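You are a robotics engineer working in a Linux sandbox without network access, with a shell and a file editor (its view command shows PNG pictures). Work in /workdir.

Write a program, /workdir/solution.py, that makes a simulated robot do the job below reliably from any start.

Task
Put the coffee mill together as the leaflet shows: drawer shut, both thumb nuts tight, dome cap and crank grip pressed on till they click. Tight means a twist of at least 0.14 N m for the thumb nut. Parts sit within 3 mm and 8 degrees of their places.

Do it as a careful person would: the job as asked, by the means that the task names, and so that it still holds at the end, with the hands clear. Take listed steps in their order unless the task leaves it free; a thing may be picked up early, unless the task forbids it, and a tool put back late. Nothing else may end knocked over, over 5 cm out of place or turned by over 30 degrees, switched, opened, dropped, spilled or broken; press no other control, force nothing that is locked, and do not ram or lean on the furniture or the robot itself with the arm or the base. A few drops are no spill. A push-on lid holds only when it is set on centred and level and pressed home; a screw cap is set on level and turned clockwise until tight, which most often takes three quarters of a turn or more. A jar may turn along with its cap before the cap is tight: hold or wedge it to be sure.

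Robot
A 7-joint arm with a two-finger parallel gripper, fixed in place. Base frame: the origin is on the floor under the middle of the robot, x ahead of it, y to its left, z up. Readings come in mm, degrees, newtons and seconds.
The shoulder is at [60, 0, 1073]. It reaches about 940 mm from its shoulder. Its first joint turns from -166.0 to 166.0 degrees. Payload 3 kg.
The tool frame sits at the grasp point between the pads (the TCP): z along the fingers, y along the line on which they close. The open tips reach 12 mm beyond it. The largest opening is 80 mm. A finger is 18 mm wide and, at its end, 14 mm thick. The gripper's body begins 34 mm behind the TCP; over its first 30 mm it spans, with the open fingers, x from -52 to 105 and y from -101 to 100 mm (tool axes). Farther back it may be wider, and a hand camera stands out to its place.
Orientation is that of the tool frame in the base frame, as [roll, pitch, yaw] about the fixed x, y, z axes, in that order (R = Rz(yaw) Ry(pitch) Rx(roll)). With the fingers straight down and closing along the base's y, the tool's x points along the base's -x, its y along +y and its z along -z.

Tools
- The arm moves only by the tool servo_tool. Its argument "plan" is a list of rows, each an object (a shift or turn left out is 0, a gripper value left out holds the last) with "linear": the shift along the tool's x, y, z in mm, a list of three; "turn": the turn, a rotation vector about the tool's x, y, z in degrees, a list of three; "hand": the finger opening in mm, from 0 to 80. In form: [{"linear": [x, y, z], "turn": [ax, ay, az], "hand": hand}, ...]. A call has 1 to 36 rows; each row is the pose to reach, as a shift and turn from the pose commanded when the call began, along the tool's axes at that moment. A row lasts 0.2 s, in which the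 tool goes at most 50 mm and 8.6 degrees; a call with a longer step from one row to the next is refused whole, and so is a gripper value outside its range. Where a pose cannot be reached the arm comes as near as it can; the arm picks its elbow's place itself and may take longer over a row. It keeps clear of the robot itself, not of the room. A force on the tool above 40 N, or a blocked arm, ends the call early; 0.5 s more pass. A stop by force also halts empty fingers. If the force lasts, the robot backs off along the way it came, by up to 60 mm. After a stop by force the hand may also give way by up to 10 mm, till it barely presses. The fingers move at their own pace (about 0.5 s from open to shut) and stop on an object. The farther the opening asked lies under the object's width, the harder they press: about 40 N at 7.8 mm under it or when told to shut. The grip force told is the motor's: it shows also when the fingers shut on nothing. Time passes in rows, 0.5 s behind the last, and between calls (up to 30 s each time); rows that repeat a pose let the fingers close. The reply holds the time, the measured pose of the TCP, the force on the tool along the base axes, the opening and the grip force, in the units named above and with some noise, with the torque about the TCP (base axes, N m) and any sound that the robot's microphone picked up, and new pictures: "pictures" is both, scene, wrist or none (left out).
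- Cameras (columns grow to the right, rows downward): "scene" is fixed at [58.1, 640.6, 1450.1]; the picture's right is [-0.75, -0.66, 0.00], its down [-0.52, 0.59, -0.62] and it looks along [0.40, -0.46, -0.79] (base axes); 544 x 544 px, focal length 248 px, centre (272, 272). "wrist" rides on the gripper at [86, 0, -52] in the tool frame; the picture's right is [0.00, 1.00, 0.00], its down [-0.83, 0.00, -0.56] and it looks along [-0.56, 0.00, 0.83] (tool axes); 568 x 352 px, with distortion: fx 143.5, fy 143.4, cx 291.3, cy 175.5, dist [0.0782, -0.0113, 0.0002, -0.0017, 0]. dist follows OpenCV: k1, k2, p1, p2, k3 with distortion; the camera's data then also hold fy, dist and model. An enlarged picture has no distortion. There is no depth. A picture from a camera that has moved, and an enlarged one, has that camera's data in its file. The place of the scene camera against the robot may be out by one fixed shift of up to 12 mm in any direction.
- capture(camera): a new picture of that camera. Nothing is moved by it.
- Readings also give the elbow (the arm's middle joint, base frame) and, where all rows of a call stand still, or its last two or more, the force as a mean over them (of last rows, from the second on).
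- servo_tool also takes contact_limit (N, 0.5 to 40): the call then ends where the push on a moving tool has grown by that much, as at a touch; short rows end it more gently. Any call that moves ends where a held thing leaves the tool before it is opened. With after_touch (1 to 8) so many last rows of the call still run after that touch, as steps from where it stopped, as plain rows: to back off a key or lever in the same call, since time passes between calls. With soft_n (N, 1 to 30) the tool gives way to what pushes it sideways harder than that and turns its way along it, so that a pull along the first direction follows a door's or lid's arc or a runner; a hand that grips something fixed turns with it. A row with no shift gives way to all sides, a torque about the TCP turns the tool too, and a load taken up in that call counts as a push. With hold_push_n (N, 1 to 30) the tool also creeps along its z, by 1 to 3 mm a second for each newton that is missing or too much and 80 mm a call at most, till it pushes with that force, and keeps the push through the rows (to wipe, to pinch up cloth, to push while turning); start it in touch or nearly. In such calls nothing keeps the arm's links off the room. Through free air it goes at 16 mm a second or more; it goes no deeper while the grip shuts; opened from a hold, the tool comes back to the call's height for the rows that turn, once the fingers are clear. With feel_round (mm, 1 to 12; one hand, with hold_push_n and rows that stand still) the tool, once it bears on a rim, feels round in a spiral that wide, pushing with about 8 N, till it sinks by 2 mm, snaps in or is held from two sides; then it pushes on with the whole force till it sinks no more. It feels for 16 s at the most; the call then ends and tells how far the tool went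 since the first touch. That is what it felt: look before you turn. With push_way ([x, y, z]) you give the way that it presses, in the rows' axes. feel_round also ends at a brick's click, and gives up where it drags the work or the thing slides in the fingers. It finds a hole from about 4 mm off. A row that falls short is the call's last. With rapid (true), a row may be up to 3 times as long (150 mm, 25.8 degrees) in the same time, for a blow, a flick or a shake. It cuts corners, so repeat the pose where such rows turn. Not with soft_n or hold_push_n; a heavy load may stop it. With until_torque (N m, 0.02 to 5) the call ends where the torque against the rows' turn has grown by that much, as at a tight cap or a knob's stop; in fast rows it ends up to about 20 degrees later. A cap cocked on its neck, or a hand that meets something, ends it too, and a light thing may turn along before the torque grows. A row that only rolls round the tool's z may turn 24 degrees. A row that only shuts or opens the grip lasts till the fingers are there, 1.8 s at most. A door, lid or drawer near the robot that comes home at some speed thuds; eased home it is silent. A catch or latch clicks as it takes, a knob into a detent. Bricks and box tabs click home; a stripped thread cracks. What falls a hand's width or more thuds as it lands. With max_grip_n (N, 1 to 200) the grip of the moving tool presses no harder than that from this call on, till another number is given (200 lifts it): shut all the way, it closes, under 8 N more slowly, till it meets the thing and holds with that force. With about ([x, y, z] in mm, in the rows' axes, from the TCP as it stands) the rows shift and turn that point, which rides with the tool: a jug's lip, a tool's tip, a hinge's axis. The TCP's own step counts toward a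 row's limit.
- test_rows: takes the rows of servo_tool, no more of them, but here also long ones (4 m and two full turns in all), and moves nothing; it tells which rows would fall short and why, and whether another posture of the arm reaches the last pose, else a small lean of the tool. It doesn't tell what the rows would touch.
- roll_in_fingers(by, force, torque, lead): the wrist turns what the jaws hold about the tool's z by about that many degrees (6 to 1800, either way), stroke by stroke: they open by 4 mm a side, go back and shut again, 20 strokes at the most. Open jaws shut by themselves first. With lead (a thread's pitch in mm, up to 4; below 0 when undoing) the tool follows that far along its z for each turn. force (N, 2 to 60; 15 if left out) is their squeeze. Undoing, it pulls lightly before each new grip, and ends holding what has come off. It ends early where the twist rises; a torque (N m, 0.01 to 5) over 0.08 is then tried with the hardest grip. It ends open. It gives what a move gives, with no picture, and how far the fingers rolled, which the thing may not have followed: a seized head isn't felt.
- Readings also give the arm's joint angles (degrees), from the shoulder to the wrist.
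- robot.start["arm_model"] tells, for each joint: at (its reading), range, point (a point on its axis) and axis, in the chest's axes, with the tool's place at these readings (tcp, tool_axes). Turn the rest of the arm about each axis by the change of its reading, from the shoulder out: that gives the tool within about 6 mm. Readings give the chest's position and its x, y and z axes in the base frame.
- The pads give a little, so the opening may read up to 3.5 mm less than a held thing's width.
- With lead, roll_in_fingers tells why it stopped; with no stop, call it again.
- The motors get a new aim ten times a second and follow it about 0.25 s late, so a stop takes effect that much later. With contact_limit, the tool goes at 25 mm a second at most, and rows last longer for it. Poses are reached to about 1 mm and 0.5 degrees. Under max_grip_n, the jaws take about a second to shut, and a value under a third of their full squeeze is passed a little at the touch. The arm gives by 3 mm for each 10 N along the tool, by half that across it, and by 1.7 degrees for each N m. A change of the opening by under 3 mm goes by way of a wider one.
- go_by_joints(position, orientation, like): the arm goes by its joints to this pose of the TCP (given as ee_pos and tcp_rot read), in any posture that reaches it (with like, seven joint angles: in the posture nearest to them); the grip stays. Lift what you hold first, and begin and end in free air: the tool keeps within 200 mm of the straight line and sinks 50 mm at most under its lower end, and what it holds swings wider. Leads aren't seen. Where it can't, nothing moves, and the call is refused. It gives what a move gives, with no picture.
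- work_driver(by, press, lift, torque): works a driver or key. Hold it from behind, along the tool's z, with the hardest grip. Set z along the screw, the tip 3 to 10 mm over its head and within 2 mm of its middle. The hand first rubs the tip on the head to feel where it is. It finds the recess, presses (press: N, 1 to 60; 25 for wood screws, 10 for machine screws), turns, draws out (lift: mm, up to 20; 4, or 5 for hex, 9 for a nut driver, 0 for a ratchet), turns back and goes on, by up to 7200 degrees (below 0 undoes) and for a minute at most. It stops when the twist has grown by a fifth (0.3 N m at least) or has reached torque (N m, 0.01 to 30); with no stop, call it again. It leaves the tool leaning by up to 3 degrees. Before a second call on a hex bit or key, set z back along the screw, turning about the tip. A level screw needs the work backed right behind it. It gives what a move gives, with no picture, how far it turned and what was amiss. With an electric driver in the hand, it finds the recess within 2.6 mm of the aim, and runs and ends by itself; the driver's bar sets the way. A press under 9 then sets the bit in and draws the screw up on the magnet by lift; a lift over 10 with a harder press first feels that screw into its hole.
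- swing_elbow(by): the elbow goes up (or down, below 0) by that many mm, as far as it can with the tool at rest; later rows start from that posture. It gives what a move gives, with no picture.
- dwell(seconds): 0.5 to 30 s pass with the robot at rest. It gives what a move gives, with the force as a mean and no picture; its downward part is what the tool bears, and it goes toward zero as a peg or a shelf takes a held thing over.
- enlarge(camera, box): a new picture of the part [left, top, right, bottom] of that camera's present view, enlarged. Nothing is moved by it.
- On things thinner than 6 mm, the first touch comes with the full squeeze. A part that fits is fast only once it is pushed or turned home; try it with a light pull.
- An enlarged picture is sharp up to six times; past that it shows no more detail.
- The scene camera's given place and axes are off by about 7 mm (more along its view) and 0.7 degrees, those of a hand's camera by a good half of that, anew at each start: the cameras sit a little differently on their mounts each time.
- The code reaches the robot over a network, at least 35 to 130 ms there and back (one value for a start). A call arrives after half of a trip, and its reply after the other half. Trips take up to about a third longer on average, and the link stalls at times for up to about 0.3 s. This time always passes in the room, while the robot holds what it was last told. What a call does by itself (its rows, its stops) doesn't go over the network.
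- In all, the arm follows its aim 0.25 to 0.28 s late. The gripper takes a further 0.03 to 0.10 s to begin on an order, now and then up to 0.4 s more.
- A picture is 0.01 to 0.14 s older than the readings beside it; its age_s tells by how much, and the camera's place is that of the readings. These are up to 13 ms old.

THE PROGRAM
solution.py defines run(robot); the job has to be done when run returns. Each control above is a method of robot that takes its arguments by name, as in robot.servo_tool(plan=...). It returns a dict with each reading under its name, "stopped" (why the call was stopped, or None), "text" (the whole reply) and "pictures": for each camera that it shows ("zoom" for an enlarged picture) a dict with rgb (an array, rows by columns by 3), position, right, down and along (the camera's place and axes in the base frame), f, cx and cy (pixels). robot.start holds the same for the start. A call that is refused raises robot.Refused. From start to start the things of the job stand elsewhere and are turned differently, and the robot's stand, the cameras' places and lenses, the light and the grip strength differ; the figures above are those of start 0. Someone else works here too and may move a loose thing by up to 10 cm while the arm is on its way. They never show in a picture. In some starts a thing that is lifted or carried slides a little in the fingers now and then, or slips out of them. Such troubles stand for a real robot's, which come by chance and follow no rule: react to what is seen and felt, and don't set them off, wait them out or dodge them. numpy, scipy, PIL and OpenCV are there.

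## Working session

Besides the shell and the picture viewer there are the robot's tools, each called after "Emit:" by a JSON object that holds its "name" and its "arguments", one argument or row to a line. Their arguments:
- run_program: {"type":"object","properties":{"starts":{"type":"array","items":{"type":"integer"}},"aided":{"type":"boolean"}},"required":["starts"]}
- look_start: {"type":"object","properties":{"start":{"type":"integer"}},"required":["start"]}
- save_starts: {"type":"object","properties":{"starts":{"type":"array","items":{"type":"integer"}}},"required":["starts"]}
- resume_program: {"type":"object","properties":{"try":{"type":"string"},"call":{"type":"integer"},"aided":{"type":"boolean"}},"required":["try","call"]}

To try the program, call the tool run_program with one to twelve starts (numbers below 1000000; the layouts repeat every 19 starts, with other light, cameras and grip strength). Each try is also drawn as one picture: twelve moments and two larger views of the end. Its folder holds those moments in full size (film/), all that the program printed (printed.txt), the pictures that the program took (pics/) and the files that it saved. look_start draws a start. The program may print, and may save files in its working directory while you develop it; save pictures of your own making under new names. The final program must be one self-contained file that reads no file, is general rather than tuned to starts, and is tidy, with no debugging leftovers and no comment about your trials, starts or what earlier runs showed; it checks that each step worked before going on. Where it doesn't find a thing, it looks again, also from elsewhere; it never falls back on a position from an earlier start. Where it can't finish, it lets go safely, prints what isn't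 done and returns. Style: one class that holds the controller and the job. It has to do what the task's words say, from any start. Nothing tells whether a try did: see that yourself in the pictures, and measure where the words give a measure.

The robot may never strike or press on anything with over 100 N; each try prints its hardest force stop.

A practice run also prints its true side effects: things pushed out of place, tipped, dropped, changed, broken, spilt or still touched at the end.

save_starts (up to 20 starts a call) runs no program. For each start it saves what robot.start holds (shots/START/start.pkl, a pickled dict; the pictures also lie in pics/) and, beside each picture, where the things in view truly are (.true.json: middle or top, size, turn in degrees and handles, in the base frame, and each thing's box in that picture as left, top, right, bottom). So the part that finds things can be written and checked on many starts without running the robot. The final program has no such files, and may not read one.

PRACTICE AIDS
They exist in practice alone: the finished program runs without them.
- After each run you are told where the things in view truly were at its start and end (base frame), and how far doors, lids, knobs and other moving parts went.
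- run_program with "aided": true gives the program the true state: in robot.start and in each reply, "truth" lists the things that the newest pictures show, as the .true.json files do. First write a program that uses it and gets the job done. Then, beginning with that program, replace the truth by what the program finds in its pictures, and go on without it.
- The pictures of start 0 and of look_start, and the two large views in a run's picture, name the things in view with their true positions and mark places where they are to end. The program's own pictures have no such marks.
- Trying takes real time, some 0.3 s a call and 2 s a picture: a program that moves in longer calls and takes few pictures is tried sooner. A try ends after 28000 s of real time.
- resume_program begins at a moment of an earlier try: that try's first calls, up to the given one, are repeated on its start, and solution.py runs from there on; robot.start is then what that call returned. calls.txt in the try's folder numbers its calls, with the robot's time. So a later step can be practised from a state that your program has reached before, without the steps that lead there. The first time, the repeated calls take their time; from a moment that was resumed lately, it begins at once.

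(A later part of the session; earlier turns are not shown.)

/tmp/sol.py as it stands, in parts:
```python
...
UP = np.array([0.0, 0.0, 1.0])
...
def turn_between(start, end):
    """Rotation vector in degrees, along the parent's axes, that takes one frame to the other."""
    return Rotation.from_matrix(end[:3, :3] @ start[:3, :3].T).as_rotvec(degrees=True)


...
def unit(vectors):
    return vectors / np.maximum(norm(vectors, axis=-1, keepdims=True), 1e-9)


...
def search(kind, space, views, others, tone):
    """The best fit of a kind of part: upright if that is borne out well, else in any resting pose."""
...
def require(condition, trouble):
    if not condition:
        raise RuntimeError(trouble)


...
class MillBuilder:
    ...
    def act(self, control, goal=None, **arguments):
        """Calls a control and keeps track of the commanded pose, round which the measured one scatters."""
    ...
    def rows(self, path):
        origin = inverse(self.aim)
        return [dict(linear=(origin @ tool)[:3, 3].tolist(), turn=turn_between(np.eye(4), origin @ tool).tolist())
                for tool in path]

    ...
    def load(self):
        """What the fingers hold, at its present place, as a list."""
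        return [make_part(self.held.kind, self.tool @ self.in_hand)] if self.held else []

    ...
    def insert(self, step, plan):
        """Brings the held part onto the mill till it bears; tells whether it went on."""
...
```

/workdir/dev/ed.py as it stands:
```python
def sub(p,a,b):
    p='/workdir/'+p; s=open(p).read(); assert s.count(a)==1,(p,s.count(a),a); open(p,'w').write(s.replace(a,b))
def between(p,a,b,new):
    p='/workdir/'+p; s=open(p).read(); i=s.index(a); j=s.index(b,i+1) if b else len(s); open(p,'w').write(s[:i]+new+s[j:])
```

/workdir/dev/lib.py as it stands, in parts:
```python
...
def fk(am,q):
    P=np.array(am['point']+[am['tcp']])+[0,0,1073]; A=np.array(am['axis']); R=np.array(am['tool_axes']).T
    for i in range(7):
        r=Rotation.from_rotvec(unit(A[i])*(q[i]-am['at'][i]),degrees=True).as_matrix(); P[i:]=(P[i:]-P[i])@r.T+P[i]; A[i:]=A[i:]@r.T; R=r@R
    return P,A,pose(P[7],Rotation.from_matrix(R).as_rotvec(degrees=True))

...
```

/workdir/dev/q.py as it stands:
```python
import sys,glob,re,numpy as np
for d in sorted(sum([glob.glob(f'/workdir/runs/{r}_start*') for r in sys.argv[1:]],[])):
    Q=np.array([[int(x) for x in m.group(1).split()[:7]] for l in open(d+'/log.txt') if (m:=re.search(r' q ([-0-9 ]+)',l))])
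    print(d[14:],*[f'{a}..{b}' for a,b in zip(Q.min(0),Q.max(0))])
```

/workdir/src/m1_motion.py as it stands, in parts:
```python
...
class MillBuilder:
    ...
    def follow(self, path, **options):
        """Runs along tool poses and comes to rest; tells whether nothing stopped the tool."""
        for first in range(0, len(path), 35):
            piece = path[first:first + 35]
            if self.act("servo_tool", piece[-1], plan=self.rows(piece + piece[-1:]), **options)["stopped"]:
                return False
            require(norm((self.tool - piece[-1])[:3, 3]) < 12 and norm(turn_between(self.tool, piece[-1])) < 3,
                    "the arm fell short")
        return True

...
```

```bash
cd /workdir; ls dev; cat dev/build.py dev/h_log.py dev/h_a.py dev/pl.py dev/off.py; ls /tmp/w*.pkl
```

```text
acc.py
base.py
bias.py
build.py
cal.pkl
det.py
ed.py
exp1.py
h_a.py
h_b.py
h_log.py
h_survey.py
holds.py
lay.py
lib.py
lk.py
m1.py
m2.py
m3.py
maps.py
meas.py
mont.py
off.py
orth.py
pics.py
pl.py
q.py
rank.py
sh.sh
st.py
why.py
why2.py
import glob,sys
def source(): return ''.join(open(f).read() for f in sorted(glob.glob('/workdir/src/*.py')))
if __name__=='__main__':
    s=source()
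    if not sys.argv[1:]: s=''.join(l for l in s.splitlines(True) if 'self.note(' not in l)
    for h in sys.argv[1:]: s+='\n\n'+open(f'/workdir/dev/{h}.py').read()
    compile(s,'solution.py','exec'); open('/workdir/solution.py','w').write(s); print(len(s.splitlines()),'lines')
import pickle,time,traceback,os
np.set_printoptions(precision=2,suppress=True,linewidth=220)
LOG=open('log.txt','w',buffering=1)
TN={'coffee mill case':'case','burr ring':'ring','mill spindle':'spindle','bean hopper':'hopper','spindle sleeve':'sleeve','setting wheel':'wheel','mill crank':'crank','mill drawer':'drawer','thumb nut':'nut','dome cap':'cap','crank grip':'grip','parts block':'block'}
def note(*a): print(*[f'{x:.2f}' if isinstance(x,float) else x for x in a],file=LOG)
MillBuilder.note=staticmethod(note)
class Proxy:
    def __init__(s,robot,n=0): s.r=robot; s.n=n; s.start=robot.start; s.Refused=robot.Refused; s.truth=[]
    def __getattr__(s,k):
        def call(**kw):
            r=getattr(s.r,k)(**kw); s.n+=1
            if r.get('truth'): s.truth=r['truth']
            LAST.n,LAST.truth=s.n,s.truth
            if k not in('enlarge','capture','test_rows'):
                note(' ',s.n,k,len(kw.get('plan',())),{a:b for a,b in kw.items() if a not in('plan','position','orientation','like')} or '',r['clock'],r['ee_pos'],'F',r['ft_force'],'M',r['moment'][2],'o',r['opening'],'q',*np.rint(r['joint angles']).astype(int),str(r['stopped'] or '').replace('the force on the tool changed by as much as was asked','TOUCH').replace('stopped in ','')[:200],'HEARD '+str(r['heard']) if r.get('heard') else '')
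            elif r.get('heard'): note(' ',s.n,k,'HEARD',r['heard'])
            return r
        return call
LAST=Record(n=0,truth=[],view=None)
def keep(tag,v,**k):
    v=dict(vars(v)); v.pop('tones'); v['rgb']=cv2.imencode('.png',v['rgb'])[1]; v['cover']=[(o.kind,o.frame) for o in v['cover']]
    pickle.dump(dict(tag=tag,n=LAST.n,view=v,truth=LAST.truth,**k),open('looks.pkl','ab'))
def watch():
    zm=MillBuilder.zoom
    def zoom(b,*a): LAST.view=zm(b,*a); return LAST.view
    MillBuilder.zoom=zoom
    g=globals(); tr=g['track']
    def track(part,views,others,*a):
        f=part.frame; ok=tr(part,views,others,*a)
        if len(views)==1: keep('track',views[0],kind=part.kind,before=f,after=part.frame,slack=part.slack,others=[(o.kind,o.frame) for o in others],score=part.score)
        note('   track',LAST.n,part.kind,len(views),ok,float(part.score),(part.frame-f)[:3,3],turn_between(f,part.frame)); return ok
    g['track']=track
    ch=MillBuilder.check_hold
    def check_hold(b,*a):
        f=b.in_hand; r=ch(b,*a); p=b.load()[0]; keep('hold',LAST.view,kind=p.kind,before=f,after=b.in_hand,tool=b.tool)
        t=[x for x in b.robot.truth if TN.get(x['name'])==p.kind and 'centre' in x]; t=min(t,key=lambda x:norm(middle_of(p)-x['centre'])) if t else None
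        note('   hold',b.robot.n,p.kind,float(b.held.score),(b.in_hand-f)[:3,3],turn_between(f,b.in_hand),*(['true-est',t['centre']-middle_of(p),'tilt',t.get('tilt'),float(tilt(p.frame))] if t else [])); return r
    MillBuilder.check_hold=check_hold
def save_state(b,tag):
    d={k:v for k,v in vars(b).items() if k not in('robot','parts','held','reading')}
    d['parts']=[{k:(LEAFLET.index(v) if False else [i for i,s in enumerate(LEAFLET) if s is v][0] if k=='step' and v else v) for k,v in vars(p).items() if k!='body'} for p in b.parts]
    d['held']=[i for i,p in enumerate(b.parts) if p is b.held]; d['n']=b.robot.n
    pickle.dump(d,open(f'state_{b.robot.n}.pkl','wb')); note('STATE',b.robot.n,tag)
def load_state(robot,path):
    d=pickle.load(open(path,'rb')); b=MillBuilder.__new__(MillBuilder); vars(b).update(d); b.robot=Proxy(robot,d['n'])
    b.parts=[Record(**p,body=SHAPES[p['kind']]) for p in d['parts']]
    for p in b.parts: vars(p).setdefault('turned',0); p.step=None if p.step is None else LEAFLET[p.step]
    b.held=b.parts[d['held'][0]] if d['held'] else None; b.reading=b.robot.dwell(seconds=.5); b.aim=d.get('aim',b.tool); return b
def run(robot):
    watch(); b=MillBuilder(Proxy(robot)); ds=MillBuilder.do_step; ts=MillBuilder.take_stock
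    def do_step(b,step):
        save_state(b,step.kind)
        try: return ds(b,step)
        except Exception as e: note('TROUBLE',b.robot.n,step.kind,repr(e),' < '.join(f.name for f in traceback.extract_tb(e.__traceback__)[:1:-1])); raise
    def take_stock(b,views):
        ts(b,views); note('STOCK',b.robot.n,*[f'{p.kind[:3]} {p.score:.2f}'+(f'/t{tilt(p.frame):.0f}' if tilt(p.frame)>5 else '') for p in b.parts if not p.step],'MISSING' if b.missing() else '',*b.missing())
        if len(b.shunned)+len(b.missing()) or any(tilt(p.frame)>45 for p in b.parts):
            pickle.dump([{**{k:x for k,x in vars(v).items() if k!='tones'},'rgb':cv2.imencode('.png',v.rgb)[1],'cover':[(o.kind,o.frame) for o in v.cover]} for v in views],open(f'views_{b.robot.n}.pkl','wb')); save_state(b,'stock')
    MillBuilder.do_step=do_step; MillBuilder.take_stock=take_stock
    try: b.build()
    except Exception as e: note(traceback.format_exc()); print(repr(e))
    b.robot.capture(camera='wrist'); note('END',[(TN[t['name']],t['centre'],t['yaw'],t['tilt']) for t in b.robot.truth if t['name'] in TN])
import sys; sys.path.insert(0,'/workdir/dev')
from off import *
for s in map(int,sys.argv[1:]):
    b=stored(s); t0=time.time(); case=b.part('case'); plan=b.plan_site(); t1=time.time()
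    site=plan.seat if plan else case.frame
    out=[f'{s} move {norm((site-case.frame)[:3,3]):.0f} turn {turn_between(case.frame,site)[2]:.0f} r {norm(site[:2,3]-b.shoulder[:2]):.0f} lift {(plan.way[0]-site)[2,3] if plan else 0:.0f} t {t1-t0:.0f}',*(['ASIDE:'+p.kind for p in plan.in_the_way] if plan else []),'|']
    for p in plan.in_the_way if plan else []: p.frame=b.plan_aside(p,[make_part('case',f) for f in plan.way[::8]]+[make_part('drawer',site@pose((0,-130,0)))]).seat
    mill,loose=[make_part('case',site)],b.others(case)
    for step in LEAFLET:
        part=next((p for p in loose if p.kind==step.kind),None); loose=[p for p in loose if p is not part]
        pl=part and b.plan_step(step,part,site,mill+loose)
        if not pl: t0=time.time(); pl=b.plan_step(step,part,site,mill+loose,True); out.append(f'FINE{time.time()-t0:.0f}s'+(f'(off {pl.offset[1,3]:.0f} st {b.posture(pl.pick@pl.offset).stretch:.0f})' if pl else ''))
        out.append(step.kind[:3]+(f' {pl.cost:.0f}/{tilt(pl.place@DOWN):.0f}' if pl else ' NONE'))
        if step.kind=='nut': out.append(f'[{5*len(b.nut_stroke(step,site,b.obstacles(mill+loose)))-5}]')
        mill.append(make_part(step.kind,site@step.seat))
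    print(*out,flush=True)
import sys; sys.path.insert(0,'/workdir/dev')
from lib import *
def bare_builder(st):
    b=MillBuilder.__new__(MillBuilder); b.reading=st; b.shoulder=np.array([60,0,1073.]); b.reading_bias=np.zeros(3); b.parts=[]; b.held=b.in_hand=None; b.clutter=np.zeros((0,3)); b.mount_error=np.eye(4); b.shunned=[]; return b
def cover(v,mount):
    T=v.told@inverse(mount); v.cover=[make_part("finger",T@pose(turn=(0,0,k))@pose((0,v.rep['opening']/2,0))) for k in (0,180)]
def replay(s):
    if s<10:
        V,P,st=calibrated(s); T=survey(s)[1]; b=bare_builder(st); W=V[2:]; b.mount=inverse(toolof(W[0].rep))@W[0].told
        for v in W: cover(v,b.mount)
        b.tone=table_tone(W); b.table=find_table(W,b.tone,np.median([p.frame[2,3] for p in P if p.kind in('case','hopper','block')]))
    else:
        D=pickle.load(open(sorted(glob.glob(f'/workdir/runs/*_start{s}/survey2.pkl'))[-1],'rb')); b=bare_builder(D['start']); b.mount=D['mount']; b.table=D['table']; V=[]; T=D['truth']
        for e in D['log']: v=make_view(e['pic']); v.rep=e['rep']; cover(v,b.mount); V.append(v)
        pad=[v for v in V if v.rep['opening']<5][0]; W=[v for v in V if v is not pad]; b.calibrate(W,pad)
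    return b,W,T
def perr(f,P):
    def e(p):
        d=norm(middle_of(f)-(p.truth['centre'] if p.truth['tilt']>3 else middle_of(p))); a=turn_between(f.frame,p.frame)[2]
        return d+(abs(tilt(f.frame)-p.truth['tilt'])/3 if f.body.round else abs((a+90)%180-90) if f.kind in('hopper','block') else abs(a))
    return min([e(p) for p in P if p.kind==f.kind] or [999])
def stored(s):
    d=pickle.load(open(f'/tmp/w{s}.pkl','rb')); b=bare_builder(d['st']); b.table=d['table']; b.clutter=d['clutter']; b.parts=[make_part(k,f) for k,f in d['parts']]; return b
if __name__=='__main__':
  for s in map(int,sys.argv[1:]):
    t0=time.time(); b,W,T=replay(s); t1=time.time(); b.take_stock(W); P=trueparts(T)
    print(s,b.table.frame[2,3].round(1),*[f'{p.kind[:3]} {p.score:.2f}{"" if perr(p,P)<3 else " WRONG%.0f"%perr(p,P)}'.replace('0.','.') for p in b.parts],'MISSING' if b.missing() else '',*b.missing(),round(t1-t0),round(time.time()-t1),flush=True)
    pickle.dump(dict(st={k:v for k,v in b.reading.items() if k!='pictures'},table=b.table,clutter=b.clutter,parts=[(p.kind,p.frame) for p in b.parts],truth=T),open(f'/tmp/w{s}.pkl','wb'))
/tmp/w0.pkl
/tmp/w1.pkl
/tmp/w10.pkl
/tmp/w11.pkl
/tmp/w12.pkl
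/tmp/w13.pkl
/tmp/w14.pkl
/tmp/w15.pkl
/tmp/w16.pkl
/tmp/w17.pkl
/tmp/w18.pkl
/tmp/w2.pkl
/tmp/w3.pkl
/tmp/w4.pkl
/tmp/w5.pkl
/tmp/w6.pkl
/tmp/w7.pkl
/tmp/w8.pkl
/tmp/w9.pkl
```

```bash
cd /workdir && export OMP_NUM_THREADS=1 OPENBLAS_NUM_THREADS=1 && (nohup python3 dev/off.py 0 1 2 3 4 5 6 7 8 9 10 11 12 13 14 15 16 17 18 > /tmp/off.txt 2>&1 &) ; python3 dev/q.py 027; grep -n -B6 -A12 -m1 TROUBLE runs/027_start11/log.txt | cut -c1-200; cat dev/lib.py | head -70
```

```text
027_start10 -45..73 -30..57 -27..78 78..161 -162..56 -6..94 -180..109
027_start11 -40..55 -23..66 -6..87 106..162 -131..11 6..69 -172..118
027_start13 1..66 -17..73 -9..56 54..152 -75..19 8..106 -176..111
027_start14 11..164 -74..70 -106..32 59..148 -79..49 0..88 -197..119
027_start15 0..75 -26..58 -42..40 70..164 -39..34 -4..111 -182..106
027_start4 -36..61 -29..62 -8..66 64..147 -54..13 6..112 -182..90
027_start5 -5..92 -15..66 -54..48 65..163 -84..64 1..113 -169..94
027_start9 -29..145 -21..62 -72..66 60..153 -162..59 -32..105 -202..94
23-  73 servo_tool 3  79.20 [141.7, 536.5, 777.7] F [0.0, 0.6, -0.4] M 0.00 o 56.40 q 36 40 37 126 -123 19 107  
24-  74 servo_tool 7  81.20 [140.6, 537.5, 802.6] F [-0.3, 0.3, 0.3] M 0.03 o 56.40 q 36 35 38 128 -118 17 104  
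25-hyp 0.38 0.73 [-0.86  0.08  0.81] [ 0.01  1.65 -0.02]
26-   hold 75 drawer 0.73 [-0.45 -0.08  0.55] [-0.08  1.65 -0.18] true-est [ 0.57  0.45 -0.06] tilt 0 1.56
27-  76 servo_tool 3  83.00 [139.7, 534.8, 848.4] F [0.0, -0.6, -0.9] M 0.01 o 56.40 q 35 27 38 131 -107 13 97  
28-  77 servo_tool 10  85.60 [274.9, 317.3, 849.7] F [0.7, -0.3, -0.3] M 0.04 o 56.40 q -39 57 87 162 -114 69 118  
29:TROUBLE 77 drawer RuntimeError('the arm fell short') require < follow < move < travel < insert < put_on
30-  78 servo_tool 9 {'contact_limit': 15} 86.40 [275.1, 317.7, 850.5] F [-0.2, -0.3, -0.7] M 0.02 o 56.40 q -40 57 87 162 -114 69 118  
31-  79 servo_tool 9 {'contact_limit': 15} 87.20 [275.0, 317.7, 850.4] F [0.6, 0.7, -1.0] M -0.01 o 56.40 q -40 57 87 162 -114 69 118  
32-  80 servo_tool 9 {'contact_limit': 15} 88.00 [275.0, 317.7, 850.4] F [-0.3, 0.9, -0.7] M 0.02 o 56.40 q -40 57 87 162 -114 69 118  
33-  81 servo_tool 9 {'contact_limit': 15} 88.70 [275.0, 317.7, 850.4] F [0.1, 0.5, -0.2] M 0.00 o 56.40 q -40 57 87 162 -114 69 118  
34-  82 servo_tool 9 {'contact_limit': 15} 89.50 [275.0, 317.7, 850.4] F [1.5, 0.3, -1.2] M 0.02 o 56.40 q -40 57 87 162 -114 69 118  
35-  83 servo_tool 9 {'contact_limit': 15} 90.30 [275.0, 317.7, 850.4] F [0.5, 0.2, -0.7] M 0.03 o 56.40 q -40 57 87 162 -114 69 118  
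36-  84 servo_tool 9  92.80 [110.8, 462.6, 849.1] F [0.8, 0.4, -0.5] M 0.03 o 56.40 q -4 61 80 150 -119 60 100  
37-  85 servo_tool 3  94.00 [111.8, 462.9, 796.2] F [0.6, 0.9, -0.9] M 0.01 o 56.40 q 1 64 71 147 -128 61 104  
38-  86 servo_tool 19 {'contact_limit': 4} 97.70 [112.3, 463.7, 778.1] F [-0.1, -0.3, 0.4] M 0.02 o 56.40 q 3 66 68 146 -131 61 105 row 15: TOUCH; the commanded pose now lies on the row's line, as far
39-  87 servo_tool 3  99.10 [112.3, 463.7, 778.1] F [-0.3, -1.1, 0.1] M -0.01 o 64.50 q 3 66 68 146 -131 61 105  
40-  88 servo_tool 7  101.10 [112.4, 463.9, 826.7] F [-0.6, 0.6, -0.9] M 0.01 o 64.50 q -2 62 76 149 -123 60 102  
41-   track 89 drawer 1 True 0.67 [0.88 0.6  0.23] [-0.   0.   0.2]
import glob,pickle,sys,json,time
sys.path.insert(0,'/workdir/dev')
import build; open("/tmp/sol.py","w").write(build.source()); exec(compile(build.source(),"/tmp/sol.py","exec"))
np.set_printoptions(precision=2,suppress=True,linewidth=200)
NAMES={'coffee mill case':'case','burr ring':'ring','mill spindle':'spindle','bean hopper':'hopper','spindle sleeve':'sleeve','setting wheel':'wheel','mill crank':'crank','mill drawer':'drawer','thumb nut':'nut','dome cap':'cap','crank grip':'grip','parts block':'block'}
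def sheet(ims,cols,path='/tmp/a.png',scale=1):
    h=max(i.shape[0] for i in ims); w=max(i.shape[1] for i in ims); rows=-(-len(ims)//cols); S=np.zeros((rows*h,cols*w,3),np.uint8)
    for k,i in enumerate(ims): S[k//cols*h:k//cols*h+i.shape[0],k%cols*w:k%cols*w+i.shape[1]]=i
    if scale!=1: S=cv2.resize(S,None,fx=scale,fy=scale,interpolation=cv2.INTER_AREA)
    cv2.imwrite(path,S[...,::-1])
def toolof(r): return pose(r['ee_pos'],Rotation.from_euler('xyz',r['tcp_rot'],degrees=True).as_rotvec(degrees=True))
def survey(s):
    D=pickle.load(open(sorted(glob.glob(f'/workdir/runs/*_start{s}/survey.pkl'))[-1],'rb')); V=[]
    for e in D['log']:
        v=make_view(e['pic']); v.rep=e['rep']; v.station=e['station']; v.opening=v.rep['opening']; V.append(v)
    return V,D['truth'],D['start']
def truepart(t):
    k=NAMES[t['name']]; T=pose(t['centre'][:2]+[t['foot_top_z'][0]],[0,0,t['yaw']])
    if k=='crank': T=T@pose((-37.5,0,0))
    p=make_part(k,T); p.truth=t; return p
def trueparts(T):
    out=[]
    for t in T:
        if t['name'] in NAMES and not any(p.truth['name']==t['name'] and norm(np.subtract(p.truth['centre'],t['centre']))<6 for p in out): out.append(truepart(t))
    return out
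def draw(v,parts,sc=1,others=()):
    im=cv2.resize(v.rgb,None,fx=sc,fy=sc,interpolation=cv2.INTER_CUBIC)
    for p in parts:
        if not shows(v,middle_of(p),p.body.radius): continue
        for u in (project(v,edges_in_sight(v,p,others)[0])+.5)*sc-.5: cv2.circle(im,(int(u[0]*16),int(u[1]*16)),8,(255,0,255),-1,cv2.LINE_8,4)
    return im
def calibrated(s):
    V,T,st=survey(s); c,L=pickle.load(open('/workdir/dev/cal.pkl','rb'))[s]
    for v in V: v.frame=v.told@c
    return V,[make_part(k,f) for k,f in L],st
def crops(V,p,n=8,size=150,mm=None,over=True,others=()):
    out=[]
    for v in V:
        u=project(v,middle_of(p))
        if shows(v,middle_of(p),0):
            h=(mm or 1.5*p.body.radius)*pixels_per_mm(v,middle_of(p)); k=size/2/h; M=np.array([[k,0,size/2-k*u[0]],[0,k,size/2-k*u[1]]]); im=cv2.warpAffine(v.rgb,M,(size,size),flags=cv2.INTER_CUBIC)
            if over:
                for q in project(v,edges_in_sight(v,p,others)[0])*k+M[:,2]:
                    if 0<=q.min() and q.max()<size-1: im[int(q[1]+.5),int(q[0]+.5)]=(255,0,255)
            out.append(im[::-1,::-1])
    return (out+[np.zeros((size,size,3),np.uint8)]*n)[:n]
def pixels_per_mm(view, point): return view.focal / max((point - view.frame[:3, 3]) @ view.frame[:3, 2], 1)

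def runview(run,n):
    import os
    F=sorted(glob.glob(f'/workdir/runs/{run}/pics/*zoom.png'),key=lambda f:int(os.path.basename(f).split('_')[0]))
    C=[int(l.split()[0]) for l in open(f'/workdir/runs/{run}/calls.txt') if 'enlarge' in l]; f=dict(zip(C[::-1],F[::-1]))[n]
    j=json.load(open(f[:-3]+'json')); j['rgb']=cv2.imread(f)[...,::-1]; return make_view(j)

def looks(run):
    out={}
    with open(f'/workdir/runs/{run}/looks.pkl','rb') as f:
        while True:
            try: d=pickle.load(f)
            except EOFError: return out
            v=Record(**d['view']); v.rgb=cv2.imdecode(v.rgb,1); v.cover=[make_part(*c) for c in v.cover]; d['view']=v; d['others']=[make_part(*c) for c in d.get('others',[])]; out[d['n']]=Record(**d)

def fk(am,q):
    P=np.array(am['point']+[am['tcp']])+[0,0,1073]; A=np.array(am['axis']); R=np.array(am['tool_axes']).T
    for i in range(7):
        r=Rotation.from_rotvec(unit(A[i])*(q[i]-am['at'][i]),degrees=True).as_matrix(); P[i:]=(P[i:]-P[i])@r.T+P[i]; A[i:]=A[i:]@r.T; R=r@R
    return P,A,pose(P[7],Rotation.from_matrix(R).as_rotvec(degrees=True))

def runviews(run,n):
    out=[]
```

```bash
cd /workdir && export OMP_NUM_THREADS=1 OPENBLAS_NUM_THREADS=1 && ls runs | tail -4; grep -h -B1 -E "swing|go_by" runs/028*/log.txt | cut -c1-150 | head -40; cat > dev/sw.py <<'E'
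import sys,re; sys.path.insert(0,'/workdir/dev')
from lib import *
am=pickle.load(open('/workdir/shots/0/start.pkl','rb'))['arm_model']
for f in sorted(glob.glob(f'/workdir/runs/{sys.argv[1]}*/log.txt')):
    S=[]
    for l in open(f):
        m=re.search(r' q ((-?\d+ ){7})',l)
        if m:
            P,A,T=fk(am,list(map(int,m[1].split()))); w=P[4]-P[0]; e=P[3]-P[0]; side=unit(np.cross(UP,w)); up=unit(np.cross(w,side)); S.append(np.degrees(np.arctan2(e@side,e@up)))
    print(f.split('/')[3],np.quantile(S,(0,.1,.5,.9,1)).round())
E
python3 dev/sw.py 027
```

```text
027_start4
027_start5
027_start9
028_start11
  4 servo_tool 8  3.60 [424.0, 371.1, 1069.4] F [0.1, -0.4, -0.5] M -0.01 o 79.80 q 36 -4 9 124 1 61 -1  
  5 swing_elbow 0 {'by': 300} 4.50 [424.1, 370.8, 1069.4] F [-0.5, -0.7, -0.3] M 0.01 o 79.80 q 36 -5 9 124 1 61 -1  
elbow [97.5, 43.3, 1394.8] {'elbow': [97.5, 43.3, 1394.8]}
  6 swing_elbow 0 {'by': 300} 5.40 [424.1, 370.8, 1069.4] F [-0.5, -0.2, 0.6] M -0.01 o 79.80 q 36 -5 9 124 1 61 -1  
--
before [50.7, -22.8, 1399.7]
  8 swing_elbow 0 {'by': 300} 12.30 [367.7, 313.3, 1070.8] F [0.7, 0.2, -0.5] M 0.01 o 79.80 q 51 -19 -5 139 -2 60 -189  
--
before [-41.8, 45.0, 1379.5]
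  11 swing_elbow 0 {'by': 300} 23.20 [397.7, 201.9, 1069.8] F [0.1, -0.7, -0.4] M -0.02 o 79.80 q 8 -29 21 146 11 62 91  
--
before [86.5, 50.8, 1395.4]
  13 swing_elbow 0 {'by': 300} 25.90 [423.2, 370.7, 1070.9] F [0.9, 0.2, -0.5] M 0.00 o 79.80 q 11 -6 34 124 4 61 98  
--
before [-2.9, -94.1, 1379.8]
  16 swing_elbow 0 {'by': 300} 35.90 [312.8, 256.5, 1070.2] F [0.4, -1.1, 0.3] M -0.01 o 79.80 q 53 -34 -7 151 -4 63 -176  
--
before [43.3, -40.4, 1395.5]
  18 swing_elbow 0 {'by': 300} 38.60 [318.0, 404.9, 1069.1] F [-0.1, 0.2, 0.0] M -0.02 o 79.80 q 61 -22 -4 153 -3 19 -178  
--
before [-57.7, 78.4, 1370.0]
  21 swing_elbow 0 {'by': 300} 50.30 [396.9, 201.5, 1070.2] F [-0.1, 0.1, 0.5] M 0.03 o 79.80 q 26 -27 4 146 2 61 98  
--
before [181.9, -43.4, 1371.1]
  23 swing_elbow 0 {'by': 300} 57.50 [495.7, 300.0, 1069.4] F [0.5, 0.3, -0.3] M 0.01 o 79.80 q 122 -12 -96 121 30 68 -113  
--
  25 servo_tool 2  61.70 [375.0, 320.9, 1060.3] F [-0.3, -0.1, -0.1] M -0.02 o 79.80 q 63 -17 -17 138 -6 59 4  
  26 go_by_joints 0  63.20 [375.0, 320.6, 1060.3] F [-0.6, 0.6, 0.2] M -0.02 o 79.80 q 41 -16 4 138 1 58 -1  
027_start10 [-43. -32.  -6.   1.  17.]
027_start11 [-62. -60. -21.   1.   1.]
027_start13 [-26. -11.  -5.   0.   6.]
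027_start14 [-70. -69.   5.  15.  35.]
027_start15 [-13.  -5.  -2.   8.  16.]
027_start4 [-36. -35. -26.  -3.   6.]
027_start5 [-24.  -2.   8.  20.  27.]
027_start9 [-39. -16.   6.  36.  45.]
```

```bash
cd /workdir && export OMP_NUM_THREADS=1 OPENBLAS_NUM_THREADS=1 && cat > /tmp/e1.py <<'E'
import sys; sys.path.insert(0,'/workdir/dev')
from ed import *
m1,m2,m3,m4=[f'/workdir/src/{n}.py' for n in ('m1_motion','m2_seeing','m3_planning','m4_job')]
sub(m1,'''            piece = path[first:first + 35]
''','''            start, piece = self.aim, path[first:first + 35]
''')
sub(m1,'''            require(norm((self.tool - piece[-1])[:3, 3]) < 12 and norm(turn_between(self.tool, piece[-1])) < 3,
                    "the arm fell short")
''','''            if norm((self.tool - piece[-1])[:3, 3]) > 12 or norm(turn_between(self.tool, piece[-1])) > 3:
                self.shunned.append(path[-1])
                reached = np.argmin([norm((tool - self.tool) * (100, 100, 100, 1)) for tool in piece])
                self.act("servo_tool", plan=self.rows([start, *piece][reached::-1]), rapid=True)
                raise RuntimeError("the arm fell short")
''')
E
grep -n "def sub" -A8 dev/ed.py; grep -h "text" -m2 runs/027_start11/calls.txt | head; sed -n 76,80p runs/027_start11/calls.txt | cut -c1-300
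```

```text
1:def sub(p,a,b):
2-    p='/workdir/'+p; s=open(p).read(); assert s.count(a)==1,(p,s.count(a),a); open(p,'w').write(s.replace(a,b))
3-def between(p,a,b,new):
4-    p='/workdir/'+p; s=open(p).read(); i=s.index(a); j=s.index(b,i+1) if b else len(s); open(p,'w').write(s[:i]+new+s[j:])
76 83.0 s servo_tool
77 85.6 s servo_tool
78 86.4 s servo_tool
79 87.2 s servo_tool
80 88.0 s servo_tool
```

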